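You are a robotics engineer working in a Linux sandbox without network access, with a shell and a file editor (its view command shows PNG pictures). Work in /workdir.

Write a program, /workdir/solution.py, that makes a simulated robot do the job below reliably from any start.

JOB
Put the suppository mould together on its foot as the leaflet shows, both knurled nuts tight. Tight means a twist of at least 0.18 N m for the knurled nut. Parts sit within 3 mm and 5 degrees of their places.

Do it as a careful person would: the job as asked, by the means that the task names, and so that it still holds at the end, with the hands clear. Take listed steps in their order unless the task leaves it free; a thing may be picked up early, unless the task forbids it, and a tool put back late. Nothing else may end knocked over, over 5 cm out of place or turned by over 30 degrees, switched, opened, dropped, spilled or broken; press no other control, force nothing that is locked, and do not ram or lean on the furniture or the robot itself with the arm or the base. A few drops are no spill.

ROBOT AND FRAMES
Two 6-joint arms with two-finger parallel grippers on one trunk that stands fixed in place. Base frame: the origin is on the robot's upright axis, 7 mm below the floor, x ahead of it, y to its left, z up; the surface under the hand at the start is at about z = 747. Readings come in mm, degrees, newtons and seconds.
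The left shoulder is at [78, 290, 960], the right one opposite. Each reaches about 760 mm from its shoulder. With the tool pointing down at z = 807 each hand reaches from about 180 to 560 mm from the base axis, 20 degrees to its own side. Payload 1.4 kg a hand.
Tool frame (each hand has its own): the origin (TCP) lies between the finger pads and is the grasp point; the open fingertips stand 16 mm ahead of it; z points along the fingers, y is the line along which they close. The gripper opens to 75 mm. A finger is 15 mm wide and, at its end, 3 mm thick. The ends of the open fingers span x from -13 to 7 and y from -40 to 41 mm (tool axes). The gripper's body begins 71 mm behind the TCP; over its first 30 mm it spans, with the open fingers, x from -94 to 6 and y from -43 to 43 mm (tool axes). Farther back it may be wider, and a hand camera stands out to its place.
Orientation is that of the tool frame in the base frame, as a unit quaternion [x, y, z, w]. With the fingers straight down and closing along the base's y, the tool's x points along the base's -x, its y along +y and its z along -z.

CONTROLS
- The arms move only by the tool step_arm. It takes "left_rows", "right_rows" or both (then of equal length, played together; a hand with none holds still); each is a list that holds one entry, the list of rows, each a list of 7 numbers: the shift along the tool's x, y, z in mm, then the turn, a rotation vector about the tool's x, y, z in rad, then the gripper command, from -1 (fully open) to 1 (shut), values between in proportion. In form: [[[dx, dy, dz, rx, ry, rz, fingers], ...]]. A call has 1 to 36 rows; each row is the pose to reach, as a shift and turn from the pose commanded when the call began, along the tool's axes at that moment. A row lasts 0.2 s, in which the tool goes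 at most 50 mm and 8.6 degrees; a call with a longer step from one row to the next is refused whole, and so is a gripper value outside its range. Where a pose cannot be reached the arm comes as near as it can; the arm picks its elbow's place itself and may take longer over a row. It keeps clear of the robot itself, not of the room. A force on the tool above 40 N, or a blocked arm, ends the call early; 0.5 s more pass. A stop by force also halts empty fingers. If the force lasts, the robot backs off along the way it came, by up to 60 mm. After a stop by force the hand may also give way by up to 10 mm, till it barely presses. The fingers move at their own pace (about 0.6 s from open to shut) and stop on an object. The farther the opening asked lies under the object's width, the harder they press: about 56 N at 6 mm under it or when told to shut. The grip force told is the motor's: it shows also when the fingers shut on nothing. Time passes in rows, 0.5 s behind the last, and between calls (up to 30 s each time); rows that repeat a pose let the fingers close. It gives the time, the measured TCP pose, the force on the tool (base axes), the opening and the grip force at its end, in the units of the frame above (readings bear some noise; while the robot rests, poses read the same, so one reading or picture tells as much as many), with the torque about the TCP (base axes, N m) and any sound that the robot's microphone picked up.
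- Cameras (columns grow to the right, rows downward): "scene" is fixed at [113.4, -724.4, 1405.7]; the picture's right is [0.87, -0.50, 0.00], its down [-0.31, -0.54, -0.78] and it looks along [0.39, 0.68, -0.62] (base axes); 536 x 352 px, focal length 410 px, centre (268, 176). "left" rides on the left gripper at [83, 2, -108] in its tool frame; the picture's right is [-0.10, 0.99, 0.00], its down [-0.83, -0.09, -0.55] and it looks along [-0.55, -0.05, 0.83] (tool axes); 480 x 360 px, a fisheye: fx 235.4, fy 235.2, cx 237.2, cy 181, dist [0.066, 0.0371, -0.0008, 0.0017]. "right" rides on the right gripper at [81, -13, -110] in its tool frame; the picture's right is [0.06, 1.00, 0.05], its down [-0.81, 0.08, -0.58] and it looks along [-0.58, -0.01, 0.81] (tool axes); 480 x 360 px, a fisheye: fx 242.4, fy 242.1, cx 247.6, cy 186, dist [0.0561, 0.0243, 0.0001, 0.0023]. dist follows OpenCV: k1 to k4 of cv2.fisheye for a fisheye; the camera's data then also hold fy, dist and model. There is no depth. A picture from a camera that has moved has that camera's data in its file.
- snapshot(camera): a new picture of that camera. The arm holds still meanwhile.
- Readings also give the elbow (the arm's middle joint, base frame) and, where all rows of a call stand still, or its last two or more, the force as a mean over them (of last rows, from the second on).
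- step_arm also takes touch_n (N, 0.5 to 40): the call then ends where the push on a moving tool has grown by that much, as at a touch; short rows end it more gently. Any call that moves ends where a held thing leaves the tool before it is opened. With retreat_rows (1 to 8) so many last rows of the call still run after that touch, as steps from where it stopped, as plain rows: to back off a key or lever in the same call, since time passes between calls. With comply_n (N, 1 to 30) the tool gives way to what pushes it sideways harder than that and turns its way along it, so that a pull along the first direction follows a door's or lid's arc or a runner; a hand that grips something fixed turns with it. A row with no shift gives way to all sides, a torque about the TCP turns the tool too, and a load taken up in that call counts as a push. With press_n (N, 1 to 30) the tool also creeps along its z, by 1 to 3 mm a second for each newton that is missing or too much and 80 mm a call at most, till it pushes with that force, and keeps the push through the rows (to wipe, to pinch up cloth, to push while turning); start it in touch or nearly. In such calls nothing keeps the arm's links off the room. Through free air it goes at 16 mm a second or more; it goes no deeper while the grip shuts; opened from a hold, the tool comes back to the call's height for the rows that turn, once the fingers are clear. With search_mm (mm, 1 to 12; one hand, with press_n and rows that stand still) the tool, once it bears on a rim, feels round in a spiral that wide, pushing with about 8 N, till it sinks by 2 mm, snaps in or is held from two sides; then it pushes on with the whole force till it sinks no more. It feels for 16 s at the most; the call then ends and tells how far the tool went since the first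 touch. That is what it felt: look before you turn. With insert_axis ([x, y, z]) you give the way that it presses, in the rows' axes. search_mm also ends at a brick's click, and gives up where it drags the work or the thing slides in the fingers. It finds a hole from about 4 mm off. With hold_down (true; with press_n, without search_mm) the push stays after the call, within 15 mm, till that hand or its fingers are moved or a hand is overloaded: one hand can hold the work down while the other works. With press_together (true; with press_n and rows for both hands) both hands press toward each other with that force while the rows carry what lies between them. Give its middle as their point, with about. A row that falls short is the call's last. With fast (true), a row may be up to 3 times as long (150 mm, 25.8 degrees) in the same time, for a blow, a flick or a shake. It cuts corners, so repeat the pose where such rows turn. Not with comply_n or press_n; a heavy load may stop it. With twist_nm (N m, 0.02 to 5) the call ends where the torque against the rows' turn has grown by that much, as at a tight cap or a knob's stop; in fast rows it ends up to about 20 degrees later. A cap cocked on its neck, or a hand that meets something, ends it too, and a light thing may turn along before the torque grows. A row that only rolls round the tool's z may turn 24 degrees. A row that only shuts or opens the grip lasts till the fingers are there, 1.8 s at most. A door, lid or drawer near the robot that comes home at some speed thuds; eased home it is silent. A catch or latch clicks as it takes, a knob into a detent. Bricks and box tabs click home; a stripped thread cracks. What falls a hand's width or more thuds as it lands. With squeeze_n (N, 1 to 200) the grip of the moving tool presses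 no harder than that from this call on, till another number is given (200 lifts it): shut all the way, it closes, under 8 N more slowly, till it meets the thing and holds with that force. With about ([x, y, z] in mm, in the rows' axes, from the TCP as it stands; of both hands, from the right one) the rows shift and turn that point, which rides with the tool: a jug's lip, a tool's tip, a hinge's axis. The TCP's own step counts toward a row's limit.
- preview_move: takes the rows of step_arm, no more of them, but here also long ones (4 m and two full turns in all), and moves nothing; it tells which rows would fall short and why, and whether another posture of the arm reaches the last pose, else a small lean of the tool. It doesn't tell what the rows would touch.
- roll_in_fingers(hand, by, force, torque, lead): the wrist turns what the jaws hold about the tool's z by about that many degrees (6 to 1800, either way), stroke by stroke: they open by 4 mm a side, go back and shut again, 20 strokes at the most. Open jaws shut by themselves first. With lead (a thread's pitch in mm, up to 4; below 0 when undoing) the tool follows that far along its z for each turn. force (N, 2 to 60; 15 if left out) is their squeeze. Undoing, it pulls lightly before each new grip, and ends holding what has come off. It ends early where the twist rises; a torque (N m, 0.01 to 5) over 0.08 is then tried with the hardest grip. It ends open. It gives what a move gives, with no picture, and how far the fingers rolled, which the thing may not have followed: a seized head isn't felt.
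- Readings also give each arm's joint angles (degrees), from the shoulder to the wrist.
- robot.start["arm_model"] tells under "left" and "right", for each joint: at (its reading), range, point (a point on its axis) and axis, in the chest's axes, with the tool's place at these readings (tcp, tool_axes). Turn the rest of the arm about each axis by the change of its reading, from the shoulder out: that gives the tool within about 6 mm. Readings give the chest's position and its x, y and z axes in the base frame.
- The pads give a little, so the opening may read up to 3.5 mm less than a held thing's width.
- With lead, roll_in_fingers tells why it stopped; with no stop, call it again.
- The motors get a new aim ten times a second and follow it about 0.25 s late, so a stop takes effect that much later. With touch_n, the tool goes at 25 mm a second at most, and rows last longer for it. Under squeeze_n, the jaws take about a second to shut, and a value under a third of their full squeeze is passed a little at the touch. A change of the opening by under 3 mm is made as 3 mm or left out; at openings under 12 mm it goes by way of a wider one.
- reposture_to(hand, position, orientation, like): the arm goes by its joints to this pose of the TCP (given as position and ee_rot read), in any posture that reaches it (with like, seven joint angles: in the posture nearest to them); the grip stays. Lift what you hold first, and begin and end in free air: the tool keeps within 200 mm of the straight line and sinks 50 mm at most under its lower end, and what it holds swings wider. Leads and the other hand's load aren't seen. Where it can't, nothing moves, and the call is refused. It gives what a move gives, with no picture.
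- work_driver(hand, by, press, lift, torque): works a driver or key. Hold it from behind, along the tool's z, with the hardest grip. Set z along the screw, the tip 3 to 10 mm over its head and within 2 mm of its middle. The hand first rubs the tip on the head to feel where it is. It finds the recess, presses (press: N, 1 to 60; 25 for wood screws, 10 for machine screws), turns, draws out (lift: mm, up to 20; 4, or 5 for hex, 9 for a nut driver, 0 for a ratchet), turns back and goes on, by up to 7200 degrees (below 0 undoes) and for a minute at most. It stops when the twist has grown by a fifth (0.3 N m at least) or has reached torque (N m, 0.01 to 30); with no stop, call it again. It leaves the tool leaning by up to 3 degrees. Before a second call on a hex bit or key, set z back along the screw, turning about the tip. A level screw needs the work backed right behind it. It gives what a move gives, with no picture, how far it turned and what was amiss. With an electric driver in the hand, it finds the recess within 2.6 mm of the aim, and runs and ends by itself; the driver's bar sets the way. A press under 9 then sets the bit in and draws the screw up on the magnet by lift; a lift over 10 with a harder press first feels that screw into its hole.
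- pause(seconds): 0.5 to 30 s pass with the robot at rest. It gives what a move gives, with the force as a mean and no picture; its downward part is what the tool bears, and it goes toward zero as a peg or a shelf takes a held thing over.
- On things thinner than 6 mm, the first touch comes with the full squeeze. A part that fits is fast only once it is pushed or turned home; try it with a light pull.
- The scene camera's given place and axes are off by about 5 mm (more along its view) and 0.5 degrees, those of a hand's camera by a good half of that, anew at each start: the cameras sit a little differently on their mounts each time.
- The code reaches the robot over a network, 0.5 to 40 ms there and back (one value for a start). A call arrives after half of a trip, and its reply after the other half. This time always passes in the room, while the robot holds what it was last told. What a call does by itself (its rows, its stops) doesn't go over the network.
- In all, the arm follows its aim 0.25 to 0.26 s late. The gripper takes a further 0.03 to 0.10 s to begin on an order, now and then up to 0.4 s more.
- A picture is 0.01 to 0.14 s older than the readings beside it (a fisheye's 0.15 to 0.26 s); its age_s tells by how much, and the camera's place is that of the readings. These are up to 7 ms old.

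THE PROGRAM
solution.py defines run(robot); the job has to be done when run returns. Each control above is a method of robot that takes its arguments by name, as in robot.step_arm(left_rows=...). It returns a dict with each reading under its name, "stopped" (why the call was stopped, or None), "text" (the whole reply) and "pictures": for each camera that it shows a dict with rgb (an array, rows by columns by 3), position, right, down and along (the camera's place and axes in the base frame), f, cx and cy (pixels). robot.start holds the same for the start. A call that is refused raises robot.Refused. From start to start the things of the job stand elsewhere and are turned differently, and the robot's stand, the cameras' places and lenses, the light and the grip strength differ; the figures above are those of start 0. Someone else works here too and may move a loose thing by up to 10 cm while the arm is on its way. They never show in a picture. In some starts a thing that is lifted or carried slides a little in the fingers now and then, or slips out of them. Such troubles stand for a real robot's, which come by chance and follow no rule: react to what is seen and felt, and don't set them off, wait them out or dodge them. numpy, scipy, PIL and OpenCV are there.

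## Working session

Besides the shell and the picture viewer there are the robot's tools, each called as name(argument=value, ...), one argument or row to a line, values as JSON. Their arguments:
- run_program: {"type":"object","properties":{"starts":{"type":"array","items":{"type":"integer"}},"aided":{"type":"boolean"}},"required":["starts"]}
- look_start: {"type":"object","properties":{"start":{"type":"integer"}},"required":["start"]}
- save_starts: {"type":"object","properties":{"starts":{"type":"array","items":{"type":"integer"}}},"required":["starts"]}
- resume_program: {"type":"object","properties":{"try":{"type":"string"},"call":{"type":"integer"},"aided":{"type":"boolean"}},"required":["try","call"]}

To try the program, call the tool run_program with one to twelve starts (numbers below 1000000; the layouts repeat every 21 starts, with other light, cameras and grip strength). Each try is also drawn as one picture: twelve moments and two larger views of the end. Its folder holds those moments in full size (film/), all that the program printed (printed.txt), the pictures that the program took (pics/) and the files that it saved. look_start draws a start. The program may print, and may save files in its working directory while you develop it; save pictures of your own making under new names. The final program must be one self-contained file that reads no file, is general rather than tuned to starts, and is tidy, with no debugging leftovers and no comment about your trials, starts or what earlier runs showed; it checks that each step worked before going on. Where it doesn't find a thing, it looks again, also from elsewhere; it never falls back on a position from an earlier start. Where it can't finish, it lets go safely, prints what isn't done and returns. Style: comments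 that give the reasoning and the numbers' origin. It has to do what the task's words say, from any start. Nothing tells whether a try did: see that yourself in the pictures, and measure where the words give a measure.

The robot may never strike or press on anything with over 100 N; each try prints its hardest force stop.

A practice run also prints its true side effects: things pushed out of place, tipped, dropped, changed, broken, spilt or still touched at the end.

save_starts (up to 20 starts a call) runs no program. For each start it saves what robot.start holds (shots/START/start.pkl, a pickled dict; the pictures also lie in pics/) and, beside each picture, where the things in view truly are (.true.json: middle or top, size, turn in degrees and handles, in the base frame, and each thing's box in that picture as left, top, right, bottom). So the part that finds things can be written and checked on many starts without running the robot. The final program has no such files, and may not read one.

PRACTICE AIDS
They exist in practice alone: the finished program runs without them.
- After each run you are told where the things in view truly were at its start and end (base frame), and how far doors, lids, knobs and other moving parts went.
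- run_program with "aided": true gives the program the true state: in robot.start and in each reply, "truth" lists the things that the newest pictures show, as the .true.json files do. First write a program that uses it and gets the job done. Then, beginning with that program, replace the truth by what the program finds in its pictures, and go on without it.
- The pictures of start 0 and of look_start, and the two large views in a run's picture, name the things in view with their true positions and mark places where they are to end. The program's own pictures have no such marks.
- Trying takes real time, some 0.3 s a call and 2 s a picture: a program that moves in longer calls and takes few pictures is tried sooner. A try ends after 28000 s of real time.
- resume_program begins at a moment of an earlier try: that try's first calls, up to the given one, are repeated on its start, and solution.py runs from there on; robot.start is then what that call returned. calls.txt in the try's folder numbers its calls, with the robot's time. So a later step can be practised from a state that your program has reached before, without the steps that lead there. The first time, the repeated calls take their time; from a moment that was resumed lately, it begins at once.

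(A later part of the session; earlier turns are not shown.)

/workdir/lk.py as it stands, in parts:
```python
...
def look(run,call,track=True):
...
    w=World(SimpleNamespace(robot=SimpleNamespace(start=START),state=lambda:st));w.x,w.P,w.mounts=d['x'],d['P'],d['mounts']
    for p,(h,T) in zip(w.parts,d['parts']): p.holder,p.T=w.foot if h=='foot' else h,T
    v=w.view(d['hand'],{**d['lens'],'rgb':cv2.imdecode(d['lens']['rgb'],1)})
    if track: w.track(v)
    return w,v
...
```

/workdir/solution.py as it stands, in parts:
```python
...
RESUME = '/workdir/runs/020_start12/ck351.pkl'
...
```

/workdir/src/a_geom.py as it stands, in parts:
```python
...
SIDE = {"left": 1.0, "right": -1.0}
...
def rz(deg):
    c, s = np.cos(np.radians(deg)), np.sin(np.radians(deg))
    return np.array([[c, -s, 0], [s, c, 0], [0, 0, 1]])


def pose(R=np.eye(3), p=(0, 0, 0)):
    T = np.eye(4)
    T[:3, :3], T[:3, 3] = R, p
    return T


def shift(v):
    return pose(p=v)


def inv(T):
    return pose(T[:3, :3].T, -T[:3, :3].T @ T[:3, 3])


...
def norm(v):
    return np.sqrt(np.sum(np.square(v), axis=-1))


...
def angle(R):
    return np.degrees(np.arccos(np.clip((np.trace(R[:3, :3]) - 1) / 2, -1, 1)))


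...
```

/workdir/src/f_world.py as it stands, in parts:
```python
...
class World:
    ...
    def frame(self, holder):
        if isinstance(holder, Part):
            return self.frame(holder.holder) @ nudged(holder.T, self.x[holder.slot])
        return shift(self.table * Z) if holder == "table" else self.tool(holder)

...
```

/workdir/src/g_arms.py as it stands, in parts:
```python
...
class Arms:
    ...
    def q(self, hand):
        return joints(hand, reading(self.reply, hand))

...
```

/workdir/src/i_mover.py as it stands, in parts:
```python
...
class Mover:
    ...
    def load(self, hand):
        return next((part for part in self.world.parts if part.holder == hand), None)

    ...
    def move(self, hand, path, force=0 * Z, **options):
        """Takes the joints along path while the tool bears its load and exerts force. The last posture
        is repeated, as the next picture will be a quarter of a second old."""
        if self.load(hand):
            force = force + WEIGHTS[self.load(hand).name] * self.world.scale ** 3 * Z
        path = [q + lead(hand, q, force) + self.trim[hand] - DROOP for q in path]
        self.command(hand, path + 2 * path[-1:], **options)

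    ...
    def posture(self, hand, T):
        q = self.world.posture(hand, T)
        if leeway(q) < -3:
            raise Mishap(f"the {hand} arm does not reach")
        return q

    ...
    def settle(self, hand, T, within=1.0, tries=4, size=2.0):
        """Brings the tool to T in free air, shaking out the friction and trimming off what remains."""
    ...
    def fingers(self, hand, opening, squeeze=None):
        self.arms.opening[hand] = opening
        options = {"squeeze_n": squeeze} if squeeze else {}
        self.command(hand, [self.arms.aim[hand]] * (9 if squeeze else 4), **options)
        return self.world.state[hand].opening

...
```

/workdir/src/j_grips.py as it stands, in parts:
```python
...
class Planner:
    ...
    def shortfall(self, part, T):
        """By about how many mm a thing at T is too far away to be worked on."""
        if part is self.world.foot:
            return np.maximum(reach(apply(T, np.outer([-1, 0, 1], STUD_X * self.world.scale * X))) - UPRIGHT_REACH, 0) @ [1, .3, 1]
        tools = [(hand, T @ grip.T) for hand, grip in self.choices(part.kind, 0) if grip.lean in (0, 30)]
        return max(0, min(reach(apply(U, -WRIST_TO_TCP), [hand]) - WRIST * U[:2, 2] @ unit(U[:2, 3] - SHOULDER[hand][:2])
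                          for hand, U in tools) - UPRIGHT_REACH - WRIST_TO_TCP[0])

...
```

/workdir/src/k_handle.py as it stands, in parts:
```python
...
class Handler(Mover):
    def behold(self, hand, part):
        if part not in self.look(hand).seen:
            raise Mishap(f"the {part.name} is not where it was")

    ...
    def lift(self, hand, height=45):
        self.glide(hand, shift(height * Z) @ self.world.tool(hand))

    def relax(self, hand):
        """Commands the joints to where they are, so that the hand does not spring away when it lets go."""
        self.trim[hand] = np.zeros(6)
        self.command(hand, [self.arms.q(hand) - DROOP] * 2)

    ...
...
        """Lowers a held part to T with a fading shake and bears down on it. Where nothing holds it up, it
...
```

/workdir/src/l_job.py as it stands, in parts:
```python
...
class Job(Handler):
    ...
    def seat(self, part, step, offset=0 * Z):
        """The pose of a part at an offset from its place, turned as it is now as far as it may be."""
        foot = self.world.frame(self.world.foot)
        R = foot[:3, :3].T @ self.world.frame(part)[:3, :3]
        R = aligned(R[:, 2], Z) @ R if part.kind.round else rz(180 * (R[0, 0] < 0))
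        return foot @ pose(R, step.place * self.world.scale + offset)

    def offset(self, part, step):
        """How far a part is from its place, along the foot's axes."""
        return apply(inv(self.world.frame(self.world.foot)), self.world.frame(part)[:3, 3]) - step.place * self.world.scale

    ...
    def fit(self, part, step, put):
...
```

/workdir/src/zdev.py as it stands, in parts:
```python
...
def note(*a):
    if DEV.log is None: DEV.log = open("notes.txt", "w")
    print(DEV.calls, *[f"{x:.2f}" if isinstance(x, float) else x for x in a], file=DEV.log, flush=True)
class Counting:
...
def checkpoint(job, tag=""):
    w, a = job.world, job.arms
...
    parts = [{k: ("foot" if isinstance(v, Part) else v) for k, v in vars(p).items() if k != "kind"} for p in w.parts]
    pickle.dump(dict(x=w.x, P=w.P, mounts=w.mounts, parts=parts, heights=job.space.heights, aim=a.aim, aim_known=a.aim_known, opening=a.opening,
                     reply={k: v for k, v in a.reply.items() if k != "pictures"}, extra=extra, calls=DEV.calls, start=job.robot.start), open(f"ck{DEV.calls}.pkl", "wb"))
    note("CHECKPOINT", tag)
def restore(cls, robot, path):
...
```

```bash
cd /workdir && cat src/k_handle.py src/l_job.py src/zdev.py src/x3.py build.py n.sh zoom.py lk.py
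```

```text
# ----------------------------------------------------------------------------------------------
# Handling parts on the table
# ----------------------------------------------------------------------------------------------

class Handler(Mover):
    def behold(self, hand, part):
        if part not in self.look(hand).seen:
            raise Mishap(f"the {part.name} is not where it was")

    def reach_for(self, hand, part, T, opening):
        """Brings the open hand to the pose T in the part's frame, looking twice on the way down."""
        world = self.world
        self.travel(hand, self.posture(hand, shift(45 * Z) @ world.frame(part) @ T), opening)
        world.unsettle(part, 1.0, 1.0)
        self.behold(hand, part)
        self.settle(hand, shift(25 * Z) @ world.frame(part) @ T, within=2.5)
        self.behold(hand, part)
        self.glide(hand, shift(3 * Z) @ world.frame(part) @ T)
        self.settle(hand, world.frame(part) @ T, within=1.2, tries=3, size=1.5)

    def lift(self, hand, height=45):
        self.glide(hand, shift(height * Z) @ self.world.tool(hand))

    def relax(self, hand):
        """Commands the joints to where they are, so that the hand does not spring away when it lets go."""
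        self.trim[hand] = np.zeros(6)
        self.command(hand, [self.arms.q(hand) - DROOP] * 2)

    def pick(self, part, take):
        world, hand, grip = self.world, take.hand, take.grip
        note("pick", hand, part.name, grip.lean, grip.skew)  #DEV
        self.reach_for(hand, part, grip.T, take.opening)
        opening = self.fingers(hand, 0, grip.squeeze)
        note("  shut", opening, grip.width)  #DEV
        if not -5 < opening - grip.width < 3 + abs(grip.skew) / 8:
            raise Mishap(f"the {part.name} is not between the fingers")
        world.unsettle(part, 1.0, 2.0 + abs(grip.skew) / 2)
        self.look(hand)
        # The pads centre the part and square it up; where it sits between them was just seen.
        d = gap(inv(world.tool(hand)) @ world.frame(part), inv(grip.T))
        note("  in hand", d[:3], np.degrees(d[3:]))  #DEV
        held = nudged(inv(grip.T), d if grip.skew else d * [1, 0, 1, 0, 1, 0])
        world.put(part, hand, world.tool(hand) @ held, [.6, .3, .6], [.5, 1.0, .3], PAD)
        part.grip = grip
        self.lift(hand)
        self.look(hand)

    def lower(self, part, T, push=0.0, size=2.0):
        """Lowers a held part to T with a fading shake and bears down on it. Where nothing holds it up, it
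        sinks some 4 mm more for each newton. Gives how far above T it ends."""
        hand = part.holder
        self.move(hand, shaken(self.arms.q(hand), self.posture(hand, T @ inv(part.T)), size), -push * Z)
        d = gap(self.world.frame(part), T)
        note("  lower", d[:3], np.degrees(d[3:]), self.arms.reply[hand + "_ft_force"])  #DEV
        return d[2]

    def set_down(self, part, put):
        world, hand = self.world, put.hand
        note("set down", part.name, put.T[:3, 3])  #DEV
        tool = put.T @ put.grip.T
        self.travel(hand, self.posture(hand, shift(45 * Z) @ tool))
        self.look(hand)
        T = tool @ part.T
        T = shift((world.table - world.hull(part, T)[:, 2].min()) * Z) @ T
        self.glide(hand, shift(10 * Z) @ T @ inv(part.T))
        self.lower(part, T, 1.0, 1.2)
        self.relax(hand)
        self.fingers(hand, put.opening)
        world.lay(part, world.frame(part), 1.5, 4)
        self.lift(hand)
        self.behold(hand, part)

    def haul(self, hand, way, force):
        """Drags what the hand has hold of by the vector way. The arm is so soft that it has to lead by
        centimetres, so the pull is adjusted stage by stage to how far it has stayed behind."""
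        start, stages = self.world.tool(hand), 1 + int(norm(way) / 14)
        self.trim[hand] = np.zeros(6)
        for stage in range(1, stages + 7):
            goal = shift(way * min(stage / stages, 1)) @ start
            self.move(hand, shaken(self.arms.q(hand), self.posture(hand, goal), 1.0, 3, 6), force)
            lag = gap(goal, self.world.tool(hand))[:3]
            note("  haul", force, lag)  #DEV
            if stage >= stages and lag @ unit(way) < 6:
                break
            force = force + .1 * np.clip(lag, -15, 15) * [1, 1, 0]
        self.relax(hand)
        return gap(self.world.tool(hand), start)[:3] * [1, 1, 0]

    def pull(self, part, plan):
        world, hand = self.world, plan.hand
        note("pull", hand, part.name, plan.point, plan.way, "lean", angle_between(plan.T[:3, 2], -Z), plan.run_up)  #DEV
        self.reach_for(hand, part, plan.T, plan.opening)
        if part is world.foot and not 4 < self.fingers(hand, 0, 200) < 11:
            raise Mishap("the stud is not between the fingers")
        # The foot takes about 10 N lengthwise and half that when one end swings; a fingertip has to bear down on a plate.
        T, along = world.frame(part), unit(plan.way)
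        force = (5 + 4 * (along @ T[:3, 0]) ** 2) * along - Z if part is world.foot else 3 * along - 2.5 * Z
        moved = self.haul(hand, plan.way + plan.run_up * along, force) - plan.run_up * along
        world.lay(part, dragged(part.kind, T, plan.point, moved), 3 + plan.run_up / 3, 1)
        world.doubt(part, 0, [0, 0, 6], apply(part.T, plan.point))
        T = world.frame(part)  #DEV
        self.fingers(hand, plan.opening)
        self.lift(hand)
        self.behold(hand, part)
        note("  moved", moved, "surprise", gap(world.frame(part), T)[[0, 1, 5]] * [1, 1, 57])  #DEV


# ----------------------------------------------------------------------------------------------
# The job
# ----------------------------------------------------------------------------------------------

def leaflet():
    """The steps in the leaflet's order: the part, its place on the foot, and how far above that place
    it first meets a stud or a rim."""
    heights = FOOT_TOP + np.cumsum([0, *PLATES.values()])
    steps = [(name, 0, z, STUD_TOP - 1 - z) for name, z in zip(PLATES, heights)]
    steps += [("guide pin", x, STACK_TOP - PIN_SHAFT, PIN_SHAFT) for x in (-PIN_X, PIN_X)]
    steps += [("nut", x, STACK_TOP, STUD_TOP - 1 - STACK_TOP) for x in (-STUD_X, STUD_X)]
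    steps += [("lid", 0, STACK_TOP - LID_PLUG, LID_PLUG)]
    return [SimpleNamespace(name=name, place=np.array([x, 0, z]), mouth=mouth, done=False) for name, x, z, mouth in steps]


class Job(Handler):
    def __init__(self, robot):
        super().__init__(robot)
        self.planner, self.steps = Planner(self.world, self.space), leaflet()

    def relay(self, part, fittings=(), keep_off=()):
        plan = self.planner.relay(part, fittings, keep_off)
        if plan:
            if part.holder == "table":
                self.pick(part, plan.take)
            self.set_down(part, plan.put)
        return bool(plan)

    def draw_near(self, part):
        plan = self.planner.drag(part)
        if plan and plan.cleared:
            nearest = min(plan.cleared, key=lambda p: self.world.distance(part, self.world.hull(p)).min())
            return self.relay(nearest, keep_off=[plan.swept])
        if plan:
            self.pull(part, plan)
        return bool(plan)

    def seat(self, part, step, offset=0 * Z):
        """The pose of a part at an offset from its place, turned as it is now as far as it may be."""
        foot = self.world.frame(self.world.foot)
        R = foot[:3, :3].T @ self.world.frame(part)[:3, :3]
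        R = aligned(R[:, 2], Z) @ R if part.kind.round else rz(180 * (R[0, 0] < 0))
        return foot @ pose(R, step.place * self.world.scale + offset)

    def offset(self, part, step):
        """How far a part is from its place, along the foot's axes."""
        return apply(inv(self.world.frame(self.world.foot)), self.world.frame(part)[:3, 3]) - step.place * self.world.scale

    def engage(self, part, step, depth):
        """Gets a held part started on its studs or in its hole, till it is in by depth. After a miss the aim
        is corrected by what the camera shows, and it also spirals outward in case that is itself off."""
        hand, mouth = part.holder, step.mouth * self.world.scale
        self.settle(hand, self.seat(part, step, (mouth + 7) * Z) @ inv(part.T))
        self.behold(hand, part)
        correction = np.zeros(3)
        for attempt in range(10):
            aim = rz(137 * attempt) @ X * .8 * np.sqrt(max(attempt - 1, 0))
            for push in (1.0, 3.5):
                self.lower(part, self.seat(part, step, aim + correction + mouth * Z), push)
            self.behold(hand, part)
            offset = self.offset(part, step)
            note("  engage", attempt, aim[:2], offset - mouth * Z, angle_between(self.world.frame(part)[:3, 2], Z))  #DEV
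            if offset[2] < mouth - depth and norm(offset[:2]) < 3.5:
                return
            correction += .6 * np.clip(aim - offset, -3, 3) * [1, 1, 0]
            self.lower(part, self.seat(part, step, (mouth + 5) * Z))
        raise Mishap(f"the {part.name} does not go in")

    def fit(self, part, step, put):
        world, hand, mouth = self.world, put.hand, step.mouth * self.world.scale
        note("fit", part.name)  #DEV
        self.travel(hand, self.posture(hand, shift((mouth + 25) * Z) @ put.T @ inv(part.T)))
        self.behold(hand, part)
        checkpoint(self, "over " + part.name)  #DEV
        if part.name == "nut":
            raise SystemExit
        self.engage(part, step, 4)
        rest = 9 if part.name == "guide pin" else 0
        for height in np.linspace(mouth - 5, rest, 2 + int(mouth / 20))[1:]:
            self.lower(part, self.seat(part, step, height * Z), 2.0)
        self.relax(hand)
        self.fingers(hand, put.opening)
        world.put(part, world.foot, self.seat(part, step), [.5, .5, 3], .5)
        self.lift(hand, 60)
        self.look(hand)
        note("  seated", self.offset(part, step))  #DEV
        step.done = True

    def advance(self, step):
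        world, planner = self.world, self.planner
        if planner.shortfall(world.foot, world.frame(world.foot)) > (15 if self.steps[0].done else 0):
            return self.draw_near(world.foot)
        parts = [part for part in world.named(step.name) if part.holder == "table"]
        fittings = planner.fittings(parts[0], shift(step.place * world.scale))
        for part in parts:
            plan = planner.carry(part, world.frame(part), fittings)
            if plan:
                self.pick(part, plan.take)
                self.fit(part, step, plan.put)
                return True
        return any(self.relay(part, fittings) for part in parts) or step.name in PLATES and self.draw_near(parts[0])


# ---- development hooks (not in the final build)
import pickle, time, traceback
np.set_printoptions(precision=2, suppress=True, linewidth=200)
DEV = SimpleNamespace(calls=0, looks=0, log=None, job=None)
def note(*a):
    if DEV.log is None: DEV.log = open("notes.txt", "w")
    print(DEV.calls, *[f"{x:.2f}" if isinstance(x, float) else x for x in a], file=DEV.log, flush=True)
class Counting:
    def __init__(s, robot): s.robot = robot; s.start = robot.start; s.Refused = robot.Refused
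    def __getattr__(s, name):
        f = getattr(s.robot, name)
        def g(**kw):
            DEV.calls += 1
            return f(**kw)
        return g
def record(job, v, k=2):
    w = job.world
    im = cv2.resize(v.lens['rgb'][..., ::-1], None, fx=k, fy=k, interpolation=cv2.INTER_CUBIC).copy()
    for p in w.parts:
        if p.holder:
            o = Outline(v, p.kind.shape, w.frame(p), w.scale, w.others(p))
            for u in o.uv: cv2.circle(im, tuple(np.round((u + .5) * k - .5).astype(int)), 1, (0, 0, 255) if p in v.seen else (255, 255, 0), -1)
    cv2.imwrite(f"look{DEV.calls:04d}.jpg", im[::-1, ::-1], [1, 85])
    near = [(p, f) for p, f in v.fits.items() if f and (norm(f.T[:3, 3] - v.eye) < 230 or p in v.missed)]
    note("  look", v.hand[0], " ".join(f"{'' if p in v.seen else '!'}{p.name[:4]}:{f.verdict:.2f}/{f.share:.1f}/{f.surprise:.1f}" for p, f in near))
def checkpoint(job, tag=""):
    w, a = job.world, job.arms
    extra = {k: v for k, v in vars(job).items() if k not in ("robot", "arms", "world", "space", "planner")}
    parts = [{k: ("foot" if isinstance(v, Part) else v) for k, v in vars(p).items() if k != "kind"} for p in w.parts]
    pickle.dump(dict(x=w.x, P=w.P, mounts=w.mounts, parts=parts, heights=job.space.heights, aim=a.aim, aim_known=a.aim_known, opening=a.opening,
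                     reply={k: v for k, v in a.reply.items() if k != "pictures"}, extra=extra, calls=DEV.calls, start=job.robot.start), open(f"ck{DEV.calls}.pkl", "wb"))
    note("CHECKPOINT", tag)
def restore(cls, robot, path):
    d = pickle.load(open(path, "rb")); robot.start = d["start"]
    job = cls(robot); w, a = job.world, job.arms
    a.aim, a.aim_known, a.opening, a.reply = d["aim"], d["aim_known"], d["opening"], d["reply"]
    w.x, w.P, w.mounts, w.state = d["x"], d["P"], d["mounts"], a.state()
    for p, s in zip(w.parts, d["parts"]):
        vars(p).update(s); p.holder = w.foot if p.holder == "foot" else p.holder
    job.space.heights = d["heights"]; job.space.carve([]); vars(job).update(d["extra"]); DEV.calls = d["calls"]
    return job
def keep(job, v):
    w = job.world
    pickle.dump(dict(x=w.x, P=w.P, mounts=w.mounts, state={h: vars(a) for h, a in w.state.items()}, hand=v.hand, parts=[("foot" if isinstance(p.holder, Part) else p.holder, p.T) for p in w.parts],
                     lens={**v.lens, "rgb": cv2.imencode(".jpg", v.lens["rgb"], [1, 97, cv2.IMWRITE_JPEG_SAMPLING_FACTOR, cv2.IMWRITE_JPEG_SAMPLING_FACTOR_444])[1]}), open(f"look{DEV.calls:04d}.pkl", "wb"))
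def run(robot):
    robot = Counting(robot)
    try:
        if RESUME: job = restore(Job, robot, RESUME)
        else: job = Job(robot); job.survey()
        for a, b in zip(job.steps, leaflet()): a.mouth = b.mouth
        for step in job.steps:
            while not step.done:
                checkpoint(job, step.name)
                if not job.advance(step): print("stuck"); return
    except BaseException: print(traceback.format_exc()[-200:])
"""build.py [final | experiment.py] [checkpoint]"""
import glob,sys,os,re
src=''.join(open(f).read() for f in sorted(glob.glob('/workdir/src/[a-z]_*.py')))
a=sys.argv[1:]
if a[:1]==['final']:
    src=''.join(l for l in src.splitlines(True) if not l.rstrip().endswith('#DEV'))
    src=re.sub(r'\n{4,}','\n\n\n',src)
else:
    src+=open('/workdir/src/zdev.py').read()
    src+=f'\nRESUME = {os.path.abspath(a[1]) if a[1:] else None!r}\n'+open(f'/workdir/src/{a[0]}.py').read()
compile(src,'s','exec');open('/workdir/solution.py','w').write(src)
#!/bin/bash
# n.sh [run] [exclude-regex] [tail]
R=$(ls -d runs/${1:-}* | tail -1); echo $R; grep -vE "${2:-settle|haul|look|shut}" $R/notes.txt | tail -${3:-70} | cut -c1-130; echo ...; tail -2 $R/notes.txt | cut -c1-200
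"""zoom.py run call... : centre crops of look overlays"""
import sys,cv2,numpy as np,glob
R=sorted(glob.glob(f'runs/{sys.argv[1]}*'))[0] if not glob.glob(f'runs/{sys.argv[1]}') else 'runs/'+sys.argv[1];ims=[]
for c in sys.argv[2:]:
    full=c.endswith('f');im=cv2.imread(f'{R}/look{int(c.rstrip("f")):04d}.jpg')
    im=cv2.resize(im,(640,480),interpolation=cv2.INTER_AREA) if full else cv2.resize(im[230:550,320:600],(420,480),interpolation=cv2.INTER_CUBIC)
    cv2.putText(im,c,(3,15),0,.5,(0,255,255));ims.append(im)
cv2.imwrite('v/m.png',np.hstack(ims))
"""offline replay of one kept look"""
from dev import *
load(globals(),'j')
START=pickle.load(open('v/w0.pkl','rb'))['start']
def look(run,call,track=True):
    f=min(glob.glob((f'runs/{run}' if '_' in run else f'runs/{run}*')+'/look*.pkl'),key=lambda f:abs(int(f[-8:-4])-call));d=pickle.load(open(f,'rb'));st={h:SimpleNamespace(**a) for h,a in d['state'].items()}
    w=World(SimpleNamespace(robot=SimpleNamespace(start=START),state=lambda:st));w.x,w.P,w.mounts=d['x'],d['P'],d['mounts']
    for p,(h,T) in zip(w.parts,d['parts']): p.holder,p.T=w.foot if h=='foot' else h,T
    v=w.view(d['hand'],{**d['lens'],'rgb':cv2.imdecode(d['lens']['rgb'],1)})
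    if track: w.track(v)
    return w,v
def crop(w,v,c,r=30,size=400,parts=None,bare=False,fits=False):
    k=size/(2*r*v.lens['f']/norm(c-v.eye));c=v.project(c)
    M=np.array([[-k,0,size/2+k*c[0]],[0,-k,size/2+k*c[1]]]);im=cv2.warpAffine(np.ascontiguousarray(v.lens['rgb'][...,::-1]),M,(size,size),flags=cv2.INTER_CUBIC)
    im=(255*(im/max(np.percentile(im,99.5),60)).clip(0,1)**.8).astype(np.uint8)
    for p in parts or w.parts:
        if not p.holder: continue
        o=Outline(v,p.kind.shape,v.fits[p].T if fits and v.fits[p] else w.frame(p),w.scale,[] if bare else w.others(p))
        if not len(o.uv): continue
        off,st=v.match(o,2)
        for u,a,b in zip(o.uv,off,st): cv2.circle(im,tuple(np.round(M@np.r_[u,1]).astype(int)),1,(0,0,255) if b>0 and abs(a)<.9 else (255,255,0) if b>0 else (255,0,255),-1)
    return im
```

View /workdir/start0/pics/000_scene.png

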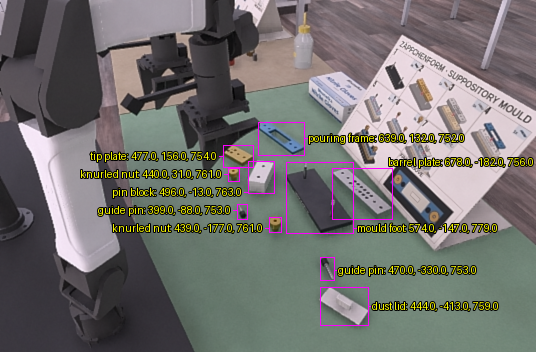

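```bash
cd /workdir && ./n.sh 021 "xxxx" 40; ls runs; ls runs/021_start12 | head -40; cat runs/021_start12/calls.txt | tail -12 | cut -c1-200
```

```text
runs/021_start12
351 CHECKPOINT guide pin
351 pick left guide pin -30 0
353   look l guid:0.85/1.0/1.8
354   settle [-0.6  -0.34 -0.4 ] [ 0.19  0.23 -0.2 ] lag [-0.13  0.12 -0.    0.13 -0.11  0.06]
355   look l guid:0.82/1.0/0.9
357   settle [-1.08  0.32 -2.58] [-0.    0.19 -0.1 ] lag [ 0.    0.25  0.27 -0.41  0.04  0.13]
358   settle [-1.59 -0.28 -2.63] [-0.23  0.34  0.27] lag [ 0.01  0.34 -0.04  0.05  0.37 -0.22]
359   settle [-1.3  -0.38 -2.47] [-0.31  0.31  0.1 ] lag [ 0.02  0.23  0.08 -0.11  0.4  -0.01]
360   shut 14.00 15.64
361   look l !guid:0.67/0.5/0.9
361   in hand [-1.59 -0.95  2.4 ] [ 0.21 -0.32 -0.13]
363   look l guid:0.92/0.5/2.0
363 fit guide pin
366   look l pour:0.95/0.8/2.1 guid:0.88/0.5/1.2
366 CHECKPOINT over guide pin
367   settle [-1.67  0.92 -3.97] [0.41 0.67 0.04] lag [-0.02  0.32 -0.02  0.41  0.05 -0.13]
368   settle [ 1.25 -1.01  0.95] [-0.24 -0.41  0.04] lag [-0.02 -0.   -0.   -0.46 -0.11  0.01]
369   settle [ 0.71 -0.27  3.3 ] [-0.16 -0.26  0.16] lag [-0.   -0.33 -0.02 -0.   -0.15 -0.11]
370   settle [-0.63  0.61  0.67] [ 0.23 -0.01 -0.12] lag [-0.02 -0.14 -0.06  0.47 -0.06  0.24]
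371   look l pour:0.91/0.7/1.1 guid:0.91/0.5/0.7
372   lower [-0.34  1.48 -1.59] [0.22 0.29 0.11] [-0.2, 0.4, -0.6]
373   lower [ -1.03   3.79 -11.73] [1.18 0.34 0.32] [2.3, -3.1, -0.7]
374   look l foot:0.96/0.4/1.2 pour:0.83/0.7/0.8 guid:0.59/0.4/0.5
374   engage 0 [0. 0.] [  3.45   1.25 -11.51] 1.10
375   lower [0.34 0.44 0.39] [ 0.11 -0.05  0.08] [-0.3, -0.3, 0.5]
376   lower [-1.99  3.51 -4.21] [0.77 0.58 0.24] [-0.1, 0.2, 0.1]
377   lower [ -2.37   5.83 -13.01] [1.48 0.75 0.56] [2.3, -1.7, 0.0]
378   look l pour:0.85/0.7/0.5 !guid:0.55/0.4/0.2
...
377   lower [ -2.37   5.83 -13.01] [1.48 0.75 0.56] [2.3, -1.7, 0.0]
378   look l pour:0.85/0.7/0.5 !guid:0.55/0.4/0.2
002_start0
004_start0
005_start0
006_start0
006_start21
007_start0
008_start0
008_start14
008_start2
008_start4
008_start7
008_start8
009_start0
009_start1
009_start10
009_start2
009_start3
009_start4
009_start5
009_start6
009_start7
009_start8
009_start9
010_start11
010_start12
010_start13
010_start14
010_start15
010_start16
010_start17
010_start18
010_start19
010_start20
011_start7
011_start9
012_start7
012_start9
013_start12
014_start12
015_start12
016_start12
017_start12
018_start12
019_start12
020_start12
021_start12
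calls.txt
ck351.pkl
ck366.pkl
film
film.png
look0353.jpg
look0353.pkl
look0355.jpg
look0355.pkl
look0361.jpg
look0361.pkl
look0363.jpg
look0363.pkl
look0366.jpg
look0366.pkl
look0371.jpg
look0371.pkl
look0374.jpg
look0374.pkl
look0378.jpg
look0378.pkl
notes.txt
pics
printed.txt
solution.py
367 1114.6 s step_arm
368 1120.6 s step_arm
369 1126.5 s step_arm
370 1132.4 s step_arm
371 1132.4 s snapshot
372 1138.5 s step_arm
373 1144.4 s step_arm
374 1144.4 s snapshot
375 1150.5 s step_arm
376 1156.5 s step_arm
377 1162.4 s step_arm
378 1162.4 s snapshot
```

```bash
cd /workdir && export OMP_NUM_THREADS=1 OPENBLAS_NUM_THREADS=1 && python3 zoom.py 021 371 374 378 
```

```text
(no output)
```

View /workdir/v/m.png

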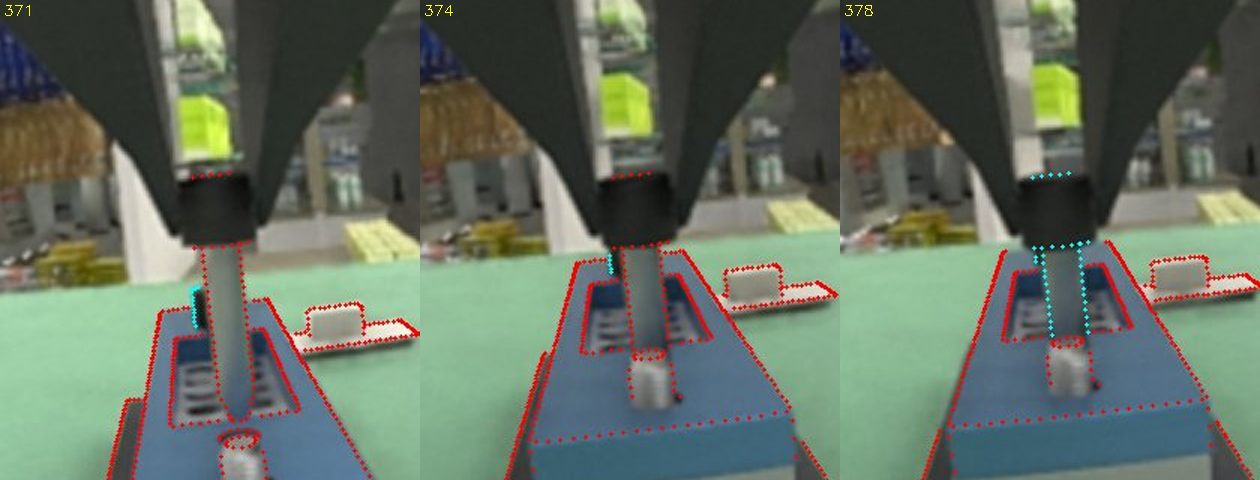

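```bash
cd /workdir && python3 - <<'E'
s=open('src/l_job.py').read()
s=s.replace('''            for push in (1.0, 3.5):
                self.lower(part, self.seat(part, step, aim + correction + mouth * Z), push)
            self.behold(hand, part)
''','''            for push in (1.0, 2.2, 3.5):
                if self.lower(part, self.seat(part, step, aim + correction + mouth * Z), push) < -depth - 1:
                    break
            self.look(hand)
''').replace("and norm(offset[:2]) < 3.5:","and norm(offset[:2]) < 6:")
open('src/l_job.py','w').write(s)
E
python3 build.py x3 runs/021_start12/ck366.pkl
```

```text
(no output)
```

resume_program(
  try="021_start12",
  call=366,
)

```text
start 12: the program ran to its end; ended at 1109 s after 0 calls; force stops 0; side effects: sm pin1 is still touched; picture: runs/022_start12/film.png
truly, at the start (base frame, mm): tip plate middle [353.0, 78.0, 756.0], turned -83.0 degrees; barrel plate middle [563.0, -298.0, 758.0], turned 5.0 degrees; pouring frame middle [498.0, 152.0, 754.0], turned 173.0 degrees; guide pin middle [510.0, 254.0, 755.0], turned -18.0 degrees; guide pin middle [437.0, -142.0, 755.0], turned 52.0 degrees; dust lid middle [438.0, -403.0, 762.0], turned 6.0 degrees; knurled nut middle [420.0, -179.0, 763.0], turned -170.0 degrees; knurled nut middle [344.0, -170.0, 763.0], turned -20.0 degrees; pin block middle [437.0, -3.0, 766.0], turned -79.0 degrees; mould foot middle [563.0, -134.0, 782.0], turned -90.0 degrees
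truly, at the end (base frame, mm): tip plate middle [483.0, -193.0, 773.0], turned -84.0 degrees; barrel plate middle [483.0, -194.0, 788.0], turned 97.0 degrees; pouring frame middle [483.0, -193.0, 802.0], turned 97.0 degrees; guide pin middle [489.0, -247.0, 795.0], turned 56.0 degrees; guide pin middle [478.0, -133.0, 863.0], turned -4.0 degrees; dust lid middle [438.0, -403.0, 762.0], turned 6.0 degrees; knurled nut middle [266.0, 2.0, 763.0], turned -170.0 degrees; knurled nut middle [344.0, -170.0, 763.0], turned -20.0 degrees; mould foot middle [483.0, -193.0, 782.0], turned -83.0 degrees; pin block middle [437.0, -3.0, 766.0], turned -79.0 degrees; leaflet middle [749.0, -58.0, 872.0], turned -88.0 degrees
^^^
  File "solution.py", line 1681, in advance
    fittings = planner.fittings(parts[0], shift(step.place * world.scale))
                                ~~~~~^^^
IndexError: list index out of range
```

```bash
cd /workdir && ./n.sh 022 "settle" 60
```

```text
runs/022_start12
366 CHECKPOINT guide pin
...
366 CHECKPOINT guide pin
```

```bash
cd /workdir && python3 - <<'E'
s=open('src/l_job.py').read()
s=s.replace('''        if planner.shortfall(world.foot, world.frame(world.foot)) > (15''','''        for part in filter(None, map(self.load, SIDE)):
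            fittings = planner.fittings(part, shift(step.place * world.scale))
            put = min((put for put in fittings if put.hand == part.holder), key=lambda put: angle(part.T @ put.grip.T))
            self.fit(part, step, put)
            return True
        if planner.shortfall(world.foot, world.frame(world.foot)) > (15''')
open('src/l_job.py','w').write(s)
E
python3 build.py x3 runs/021_start12/ck366.pkl
```

```text
(no output)
```

resume_program(
  try="021_start12",
  call=366,
)

```text
start 12: the program ran to its end; ended at 1207 s after 30 calls; force stops 0; side effects: sm nut1 is still touched; picture: runs/023_start12/film.png
truly, at the start (base frame, mm): tip plate middle [353.0, 78.0, 756.0], turned -83.0 degrees; barrel plate middle [563.0, -298.0, 758.0], turned 5.0 degrees; pouring frame middle [498.0, 152.0, 754.0], turned 173.0 degrees; guide pin middle [510.0, 254.0, 755.0], turned -18.0 degrees; guide pin middle [437.0, -142.0, 755.0], turned 52.0 degrees; dust lid middle [438.0, -403.0, 762.0], turned 6.0 degrees; knurled nut middle [420.0, -179.0, 763.0], turned -170.0 degrees; knurled nut middle [344.0, -170.0, 763.0], turned -20.0 degrees; pin block middle [437.0, -3.0, 766.0], turned -79.0 degrees; mould foot middle [563.0, -134.0, 782.0], turned -90.0 degrees
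truly, at the end (base frame, mm): tip plate middle [483.0, -193.0, 773.0], turned -84.0 degrees; barrel plate middle [483.0, -193.0, 788.0], turned 97.0 degrees; pouring frame middle [483.0, -193.0, 802.0], turned 97.0 degrees; guide pin middle [489.0, -246.0, 795.0], turned 56.0 degrees; guide pin middle [477.0, -139.0, 795.0], turned -10.0 degrees; dust lid middle [438.0, -403.0, 762.0], turned 6.0 degrees; knurled nut middle [266.0, 2.0, 763.0], turned -170.0 degrees; knurled nut middle [491.0, -267.0, 861.0], turned 77.0 degrees; mould foot middle [483.0, -193.0, 782.0], turned -83.0 degrees; pin block middle [437.0, -3.0, 766.0], turned -79.0 degrees; leaflet middle [749.0, -58.0, 872.0], turned -88.0 degrees
~~~~~~~^^^^^^
  File "solution.py", line 1691, in advance
    self.fit(part, step, plan.put)
    ~~~~~~~~^^^^^^^^^^^^^^^^^^^^^^
  File "solution.py", line 1663, in fit
    raise SystemExit
SystemExit
```

```bash
cd /workdir && ./n.sh 023 "settle" 60
```

```text
runs/023_start12
366 CHECKPOINT guide pin
366 fit guide pin
368   look l pour:0.94/0.8/1.5 guid:0.82/0.5/0.6
368 CHECKPOINT over guide pin
373   look l pour:0.95/0.7/1.6 guid:0.85/0.5/0.5
374   lower [-1.06  1.81 -1.74] [0.34 0.32 0.28] [-1.4, 0.6, 0.0]
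375   lower [-0.64  1.97 -7.69] [0.74 0.07 0.09] [-0.1, -0.9, 0.1]
376   look l foot:0.93/0.4/1.0 pour:0.93/0.7/1.3 guid:0.87/0.4/0.6
376   engage 0 [0. 0.] [ 1.5   1.22 -7.85] 0.54
377   lower [-0.45  1.45 -4.52] [ 0.41  0.08 -0.04] [0.9, -1.2, -1.6]
378   lower [ 0.1   1.83 -4.16] [ 0.62 -0.14  0.18] [0.4, -1.3, -0.5]
382   look l pour:0.91/0.7/2.7 !guid:0.66/0.5/0.7
382   seated [0. 0. 0.]
382 CHECKPOINT nut
382 pick right nut 0 0
385   look r nut:0.80/1.0/0.3
387   look r nut:0.92/1.0/1.0
390   shut 26.30 28.02
391   look r nut:1.00/0.7/0.4
391   in hand [1.46 0.04 0.98] [-0.06  0.13  0.14]
393   look r nut:0.94/0.7/0.5
393 fit nut
396   look r nut:0.92/0.7/0.6
396 CHECKPOINT over nut
...
396   look r nut:0.92/0.7/0.6
396 CHECKPOINT over nut
```

```bash
cd /workdir && export OMP_NUM_THREADS=1 OPENBLAS_NUM_THREADS=1 && python3 zoom.py 023 382f 396f 
```

```text
(no output)
```

View /workdir/v/m.png

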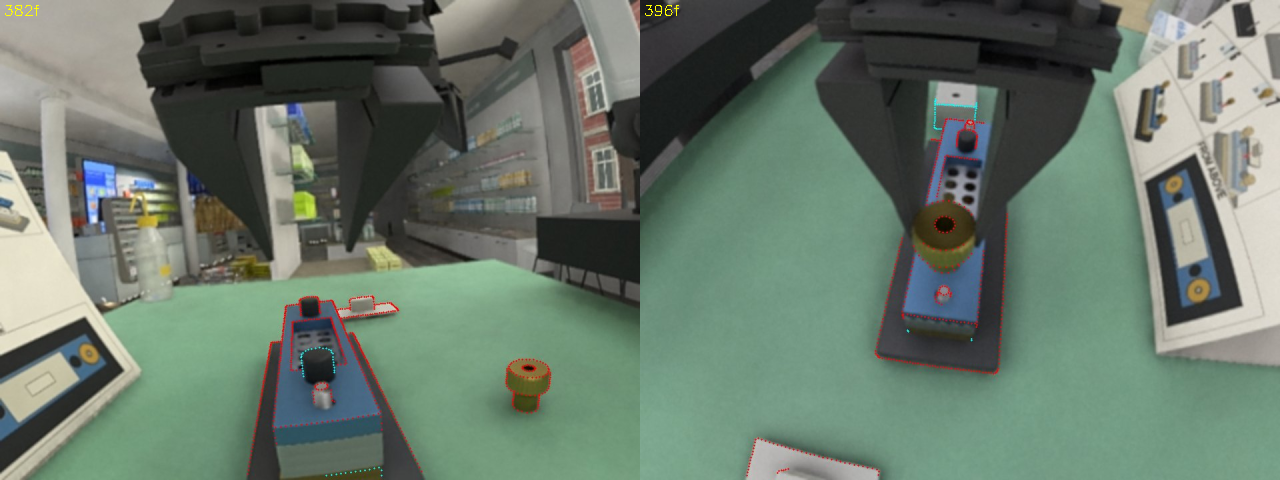

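```bash
cd /workdir && cat > src/x5.py <<'E'
def run(robot):
    robot = Counting(robot)
    job = restore(Job, robot, RESUME); w = job.world
    hand = "right"; part = job.load(hand); step = next(s for s in job.steps if not s.done)
    mouth = step.mouth * w.scale
    def tell(tag):
        r = robot.snapshot(camera=hand)
        t = [t for t in r.get("truth", []) if "nut" in t["name"] and t["middle"][2] > 790]
        a = job.arms.reply
        note("TELL", tag, "off", job.offset(part, step), "q6", job.arms.q(hand)[5], "F", a[hand + "_ft_force"], "M", a[hand + "_wrist_torque"], "open", a[hand + "_opening"], a["stopped"], [{k: v for k, v in u.items() if k not in ("box", "name")} for u in t])
    job.settle(hand, job.seat(part, step, (mouth + 15) * Z) @ inv(part.T)); job.look(hand)
    job.settle(hand, job.seat(part, step, (mouth + 7) * Z) @ inv(part.T)); job.look(hand); tell("above")
    for push in (0, 1.0, 2.2, 3.5, 5):
        job.lower(part, job.seat(part, step, mouth * Z), push); tell(push)
    job.look(hand); tell("looked")
    checkpoint(job, "on stud")
    print(job.arms.reply["text"])
E
python3 build.py x5 runs/023_start12/ck396.pkl
```

```text
(no output)
```

resume_program(
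  try="023_start12",
  call=396,
  aided=true,
)

```text
start 12: the program crashed; ended at 1226 s after 6 calls; force stops 0; side effects: sm nut1 is still touched; picture: runs/024_start12/film.png
truly, at the start (base frame, mm): tip plate middle [353.0, 78.0, 756.0], turned -83.0 degrees; barrel plate middle [563.0, -298.0, 758.0], turned 5.0 degrees; pouring frame middle [498.0, 152.0, 754.0], turned 173.0 degrees; guide pin middle [510.0, 254.0, 755.0], turned -18.0 degrees; guide pin middle [437.0, -142.0, 755.0], turned 52.0 degrees; dust lid middle [438.0, -403.0, 762.0], turned 6.0 degrees; knurled nut middle [420.0, -179.0, 763.0], turned -170.0 degrees; knurled nut middle [344.0, -170.0, 763.0], turned -20.0 degrees; pin block middle [437.0, -3.0, 766.0], turned -79.0 degrees; mould foot middle [563.0, -134.0, 782.0], turned -90.0 degrees
truly, at the end (base frame, mm): tip plate middle [483.0, -193.0, 773.0], turned -84.0 degrees; barrel plate middle [483.0, -193.0, 788.0], turned 97.0 degrees; pouring frame middle [483.0, -193.0, 802.0], turned 97.0 degrees; guide pin middle [477.0, -139.0, 795.0], turned -10.0 degrees; dust lid middle [438.0, -403.0, 762.0], turned 6.0 degrees; knurled nut middle [266.0, 2.0, 763.0], turned -170.0 degrees; knurled nut middle [492.0, -269.0, 835.0], turned 77.0 degrees; mould foot middle [483.0, -193.0, 782.0], turned -83.0 degrees; pin block middle [437.0, -3.0, 766.0], turned -79.0 degrees; leaflet middle [749.0, -58.0, 872.0], turned -88.0 degrees
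Traceback (most recent call last):
  File "solution.py", line 1754, in run
    job.settle(hand, job.seat(part, step, (mouth + 7) * Z) @ inv(part.T)); job.look(hand); tell("above")
                                                                                           ~~~~^^^^^^^^^
  File "solution.py", line 1750, in tell
    t = [t for t in r.get("truth", []) if "nut" in t["name"] and t["middle"][2] > 790]
                                                                 ~^^^^^^^^^^
KeyError: 'middle'
```

```bash
cd /workdir && cat runs/024*/notes.txt
```

```text
397   settle [-1.13  0.3  -1.83] [-0.05  0.2   0.03] lag [ 0.07  0.06  0.34 -0.19  0.01  0.05]
398   settle [-0.45 -0.38  0.04] [0.05 0.13 0.19] lag [-0.06 -0.04  0.05  0.11 -0.07 -0.26]
399   look r nut:0.96/0.7/0.5
400   settle [0.39 0.05 0.79] [-0.05 -0.04 -0.01] lag [ 0.02  0.01 -0.19  0.15  0.06  0.03]
401   look r !pour:0.72/0.3/0.7 nut:0.91/0.7/0.3
```

```bash
cd /workdir && python3 -c "
import json,glob
f=glob.glob('shots/12/**/*.true.json',recursive=True)[0];print(json.dumps(json.load(open(f)))[:900])"
```

```text
{"time_s": 0.0, "things": [{"name": "tip plate", "centre": [353.0, 78.0, 756.0], "size": [183.0, 44.0, 14.0], "yaw": -83.0, "tilt": 0, "foot_top_z": [749.0, 763.0], "box": [230, 213, 265, 253]}, {"name": "barrel plate", "centre": [563.0, -298.0, 758.0], "size": [183.0, 44.0, 18.0], "yaw": 5.0, "tilt": 0, "foot_top_z": [749.0, 767.0], "box": [274, 129, 315, 157]}, {"name": "pouring frame", "centre": [498.0, 152.0, 754.0], "size": [183.0, 44.0, 10.0], "yaw": 173.0, "tilt": 0, "foot_top_z": [749.0, 759.0], "box": [195, 196, 230, 238]}, {"name": "guide pin", "centre": [510.0, 254.0, 755.0], "size": [16.0, 16.0, 52.0], "yaw": -18.0, "tilt": 83, "foot_top_z": [743.0, 767.0], "box": [179, 225,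 194, 233]}, {"name": "guide pin", "centre": [437.0, -142.0, 755.0], "size": [16.0, 16.0, 52.0], "yaw": 52.0, "tilt": 83, "foot_top_z": [743.0, 767.0]}, {"name": "dust lid", "centre": [438.0, -403.0, 762.0
```

```bash
cd /workdir && sed -i 's/t\["middle"\]/t["centre"]/; s/("box", "name")/("box", "name", "size")/' src/x5.py && python3 build.py x5 runs/023_start12/ck396.pkl
```

```text
(no output)
```

resume_program(
  try="023_start12",
  call=396,
  aided=true,
)

```text
start 12: the program ran to its end; ended at 1255 s after 18 calls; force stops 0; side effects: sm nut1 is still touched; picture: runs/025_start12/film.png
truly, at the start (base frame, mm): tip plate middle [353.0, 78.0, 756.0], turned -83.0 degrees; barrel plate middle [563.0, -298.0, 758.0], turned 5.0 degrees; pouring frame middle [498.0, 152.0, 754.0], turned 173.0 degrees; guide pin middle [510.0, 254.0, 755.0], turned -18.0 degrees; guide pin middle [437.0, -142.0, 755.0], turned 52.0 degrees; dust lid middle [438.0, -403.0, 762.0], turned 6.0 degrees; knurled nut middle [420.0, -179.0, 763.0], turned -170.0 degrees; knurled nut middle [344.0, -170.0, 763.0], turned -20.0 degrees; pin block middle [437.0, -3.0, 766.0], turned -79.0 degrees; mould foot middle [563.0, -134.0, 782.0], turned -90.0 degrees
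truly, at the end (base frame, mm): tip plate middle [484.0, -193.0, 773.0], turned -83.0 degrees; barrel plate middle [483.0, -193.0, 788.0], turned 97.0 degrees; pouring frame middle [483.0, -193.0, 802.0], turned 97.0 degrees; guide pin middle [477.0, -139.0, 795.0], turned -10.0 degrees; dust lid middle [438.0, -403.0, 762.0], turned 6.0 degrees; knurled nut middle [266.0, 2.0, 763.0], turned -170.0 degrees; knurled nut middle [493.0, -270.0, 831.0], turned 80.0 degrees; mould foot middle [484.0, -193.0, 782.0], turned -83.0 degrees; pin block middle [437.0, -3.0, 766.0], turned -79.0 degrees; leaflet middle [749.0, -58.0, 872.0], turned -88.0 degrees
t: 1255.3
left_position: [272.3, 446.6, 980.8]
left_ee_rot: [-0.295, 0.955, 0.002, 0.02]
left_ft_force: [1.6, 0.9, 0.4]
left_mean force: [1.14, 0.41, -0.34]
left_wrist_torque: [-0.02, -0.02, -0.01]
left_opening: 33.1
left_gripper_force: 0.2
left_joint angles: [-34.8, 4.3, 0.0, 99.6, 73.8, 89.6, -0.5]
left_elbow: [92.9, 323.0, 1223.1]
right_position: [493.9, -264.8, 850.0]
right_ee_rot: [0.75, -0.662, 0.011, -0.009]
right_ft_force: [0.1, 0.7, 4.3]
right_mean force: [0.38, 0.49, 4.27]
right_wrist_torque: [-0.02, 0.03, -0.01]
right_opening: 25.9
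right_gripper_force: 55.9
right_joint angles: [10.6, 39.5, 0.0, 81.3, 57.7, 90.3, -86.5]
right_elbow: [245.1, -266.0, 1164.1]
right joints allow a turn about the tool's z of: [210.0, -30.0]
chest position: [0.0, 0.1, 960.2]
chest axes: [[1.0, 0.0, 0.0001], [0.0, 1.0, 0.0], [-0.0001, 0.0, 1.0]]
```

```bash
cd /workdir && cat runs/025*/notes.txt
```

```text
397   settle [-0.93  0.1  -1.73] [-0.05  0.2   0.03] lag [ 0.04  0.09  0.26 -0.15  0.01  0.01]
398   settle [-0.85  0.4   0.14] [0.21 0.14 0.19] lag [-0.01 -0.13  0.15  0.08 -0.23 -0.2 ]
399   look r nut:0.98/0.7/0.4
400   settle [-0.2   0.09  0.34] [0.15 0.02 0.16] lag [-0.04 -0.11  0.08  0.02 -0.15 -0.2 ]
401   look r !pour:0.70/0.3/0.8 nut:0.92/0.7/0.3
402 TELL above off [-0.22 -0.31 14.28] q6 -86.53 F [-1.0, -0.5, -0.3] M [-0.01, -0.02, -0.04] open 26.30 None [{'centre': [493.0, -270.0, 836.0], 'yaw': 77.0, 'tilt': 0, 'foot_top_z': [821.0, 850.0]}]
403   lower [ 0.69 -0.12  1.54] [-0.23 -0.09 -0.01] [1.0, 0.1, 0.4]
404 TELL 0 off [-0.2  -0.67  9.29] q6 -86.47 F [1.0, 0.1, 0.4] M [-0.08, 0.14, -0.02] open 25.90 None [{'centre': [493.0, -270.0, 831.0], 'yaw': 78.0, 'tilt': 0, 'foot_top_z': [816.0, 845.0]}]
405   lower [ 0.53 -0.32  1.27] [-0.31 -0.18 -0.25] [-0.8, 0.8, 0.5]
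406 TELL 1.00 off [-0.38 -0.48  9.02] q6 -86.20 F [-0.8, 0.8, 0.5] M [-0.02, -0.02, -0.04] open 25.90 None [{'centre': [493.0, -270.0, 831.0], 'yaw': 78.0, 'tilt': 0, 'foot_top_z': [816.0, 845.0]}]
407   lower [ 0.58 -0.2   1.09] [-0.23 -0.09  0.08] [0.6, 0.9, 1.8]
408 TELL 2.20 off [-0.27 -0.56  8.84] q6 -86.31 F [0.6, 0.9, 1.8] M [-0.08, 0.07, -0.05] open 25.90 None [{'centre': [493.0, -270.0, 831.0], 'yaw': 79.0, 'tilt': 0, 'foot_top_z': [816.0, 845.0]}]
409   lower [ 0.14 -0.18  0.51] [-0.15 -0.01  0.07] [-0.1, 0.6, 1.2]
410 TELL 3.50 off [-0.2  -0.12  8.26] q6 -86.40 F [-0.1, 0.6, 1.2] M [-0.09, 0.24, -0.04] open 25.90 None [{'centre': [493.0, -270.0, 831.0], 'yaw': 80.0, 'tilt': 0, 'foot_top_z': [816.0, 845.0]}]
411   lower [0.39 0.03 0.21] [-0.07 -0.09  0.16] [0.1, 0.7, 4.3]
412 TELL 5 off [-0.01 -0.39  7.96] q6 -86.57 F [0.1, 0.7, 4.3] M [-0.02, 0.03, -0.01] open 25.90 None [{'centre': [493.0, -270.0, 831.0], 'yaw': 80.0, 'tilt': 0, 'foot_top_z': [816.0, 845.0]}]
413   look r pour:0.88/0.3/1.6 lid:0.99/0.5/2.7 nut:0.93/0.7/0.6
414 TELL looked off [-0.22 -0.12  8.58] q6 -86.57 F [0.1, 0.7, 4.3] M [-0.02, 0.03, -0.01] open 25.90 None [{'centre': [493.0, -270.0, 831.0], 'yaw': 80.0, 'tilt': 0, 'foot_top_z': [816.0, 845.0]}]
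414 CHECKPOINT on stud
```

```bash
cd /workdir && cat > src/x6.py <<'E'
def run(robot):
    robot = Counting(robot)
    job = restore(Job, robot, RESUME); w = job.world
    hand = "right"; part = job.load(hand); step = next(s for s in job.steps if not s.done)
    mouth = step.mouth * w.scale
    def tell(tag):
        r = robot.snapshot(camera=hand)
        t = [t for t in r.get("truth", []) if "nut" in t["name"] and t["centre"][2] > 790]
        a = job.arms.reply
        note("TELL", tag, "off", job.offset(part, step), "q6", job.arms.q(hand)[5], "F", a[hand + "_ft_force"], "M", a[hand + "_wrist_torque"], "open", a[hand + "_opening"], a["stopped"], [[v for k, v in u.items() if k not in ("box", "name", "size")] for u in t])
    S = job.seat(part, step, mouth * Z)
    for k in range(6):
        path = [job.posture(hand, S @ pose(rz(-a)) @ inv(part.T)) for a in np.linspace(30 * k, 30 * k + 30, 7)]
        job.move(hand, path, -3 * Z); tell(k)
    job.relax(hand); job.fingers(hand, 40); tell("open")
    job.lift(hand, 25); tell("up"); job.look(hand)
    print(job.arms.reply["text"][-200:])
E
python3 build.py x6 runs/025_start12/ck414.pkl
```

```text
(no output)
```

resume_program(
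  try="025_start12",
  call=414,
  aided=true,
)

```text
start 12: the program ran to its end; ended at 1274 s after 18 calls; force stops 0; side effects: the hand isn't clear of sm nut1; picture: runs/026_start12/film.png
truly, at the start (base frame, mm): tip plate middle [353.0, 78.0, 756.0], turned -83.0 degrees; barrel plate middle [563.0, -298.0, 758.0], turned 5.0 degrees; pouring frame middle [498.0, 152.0, 754.0], turned 173.0 degrees; guide pin middle [510.0, 254.0, 755.0], turned -18.0 degrees; guide pin middle [437.0, -142.0, 755.0], turned 52.0 degrees; dust lid middle [438.0, -403.0, 762.0], turned 6.0 degrees; knurled nut middle [420.0, -179.0, 763.0], turned -170.0 degrees; knurled nut middle [344.0, -170.0, 763.0], turned -20.0 degrees; pin block middle [437.0, -3.0, 766.0], turned -79.0 degrees; mould foot middle [563.0, -134.0, 782.0], turned -90.0 degrees
truly, at the end (base frame, mm): tip plate middle [484.0, -193.0, 773.0], turned -83.0 degrees; barrel plate middle [483.0, -193.0, 788.0], turned 97.0 degrees; pouring frame middle [483.0, -193.0, 802.0], turned 97.0 degrees; guide pin middle [490.0, -246.0, 795.0], turned 56.0 degrees; guide pin middle [477.0, -139.0, 795.0], turned -10.0 degrees; dust lid middle [438.0, -403.0, 762.0], turned 6.0 degrees; knurled nut middle [266.0, 2.0, 763.0], turned -170.0 degrees; knurled nut middle [493.0, -270.0, 830.0], turned -98.0 degrees; mould foot middle [484.0, -193.0, 782.0], turned -83.0 degrees; pin block middle [437.0, -3.0, 766.0], turned -79.0 degrees; leaflet middle [749.0, -58.0, 872.0], turned -88.0 degrees
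]
right_elbow: [245.9, -305.9, 1164.9]
right joints allow a turn about the tool's z of: [30.0, -200.0]
chest position: [0.1, 0.1, 960.2]
chest axes: [[1.0, 0.0, 0.0], [0.0, 1.0, 0.0], [0.0, 0.0, 1.0]]
```

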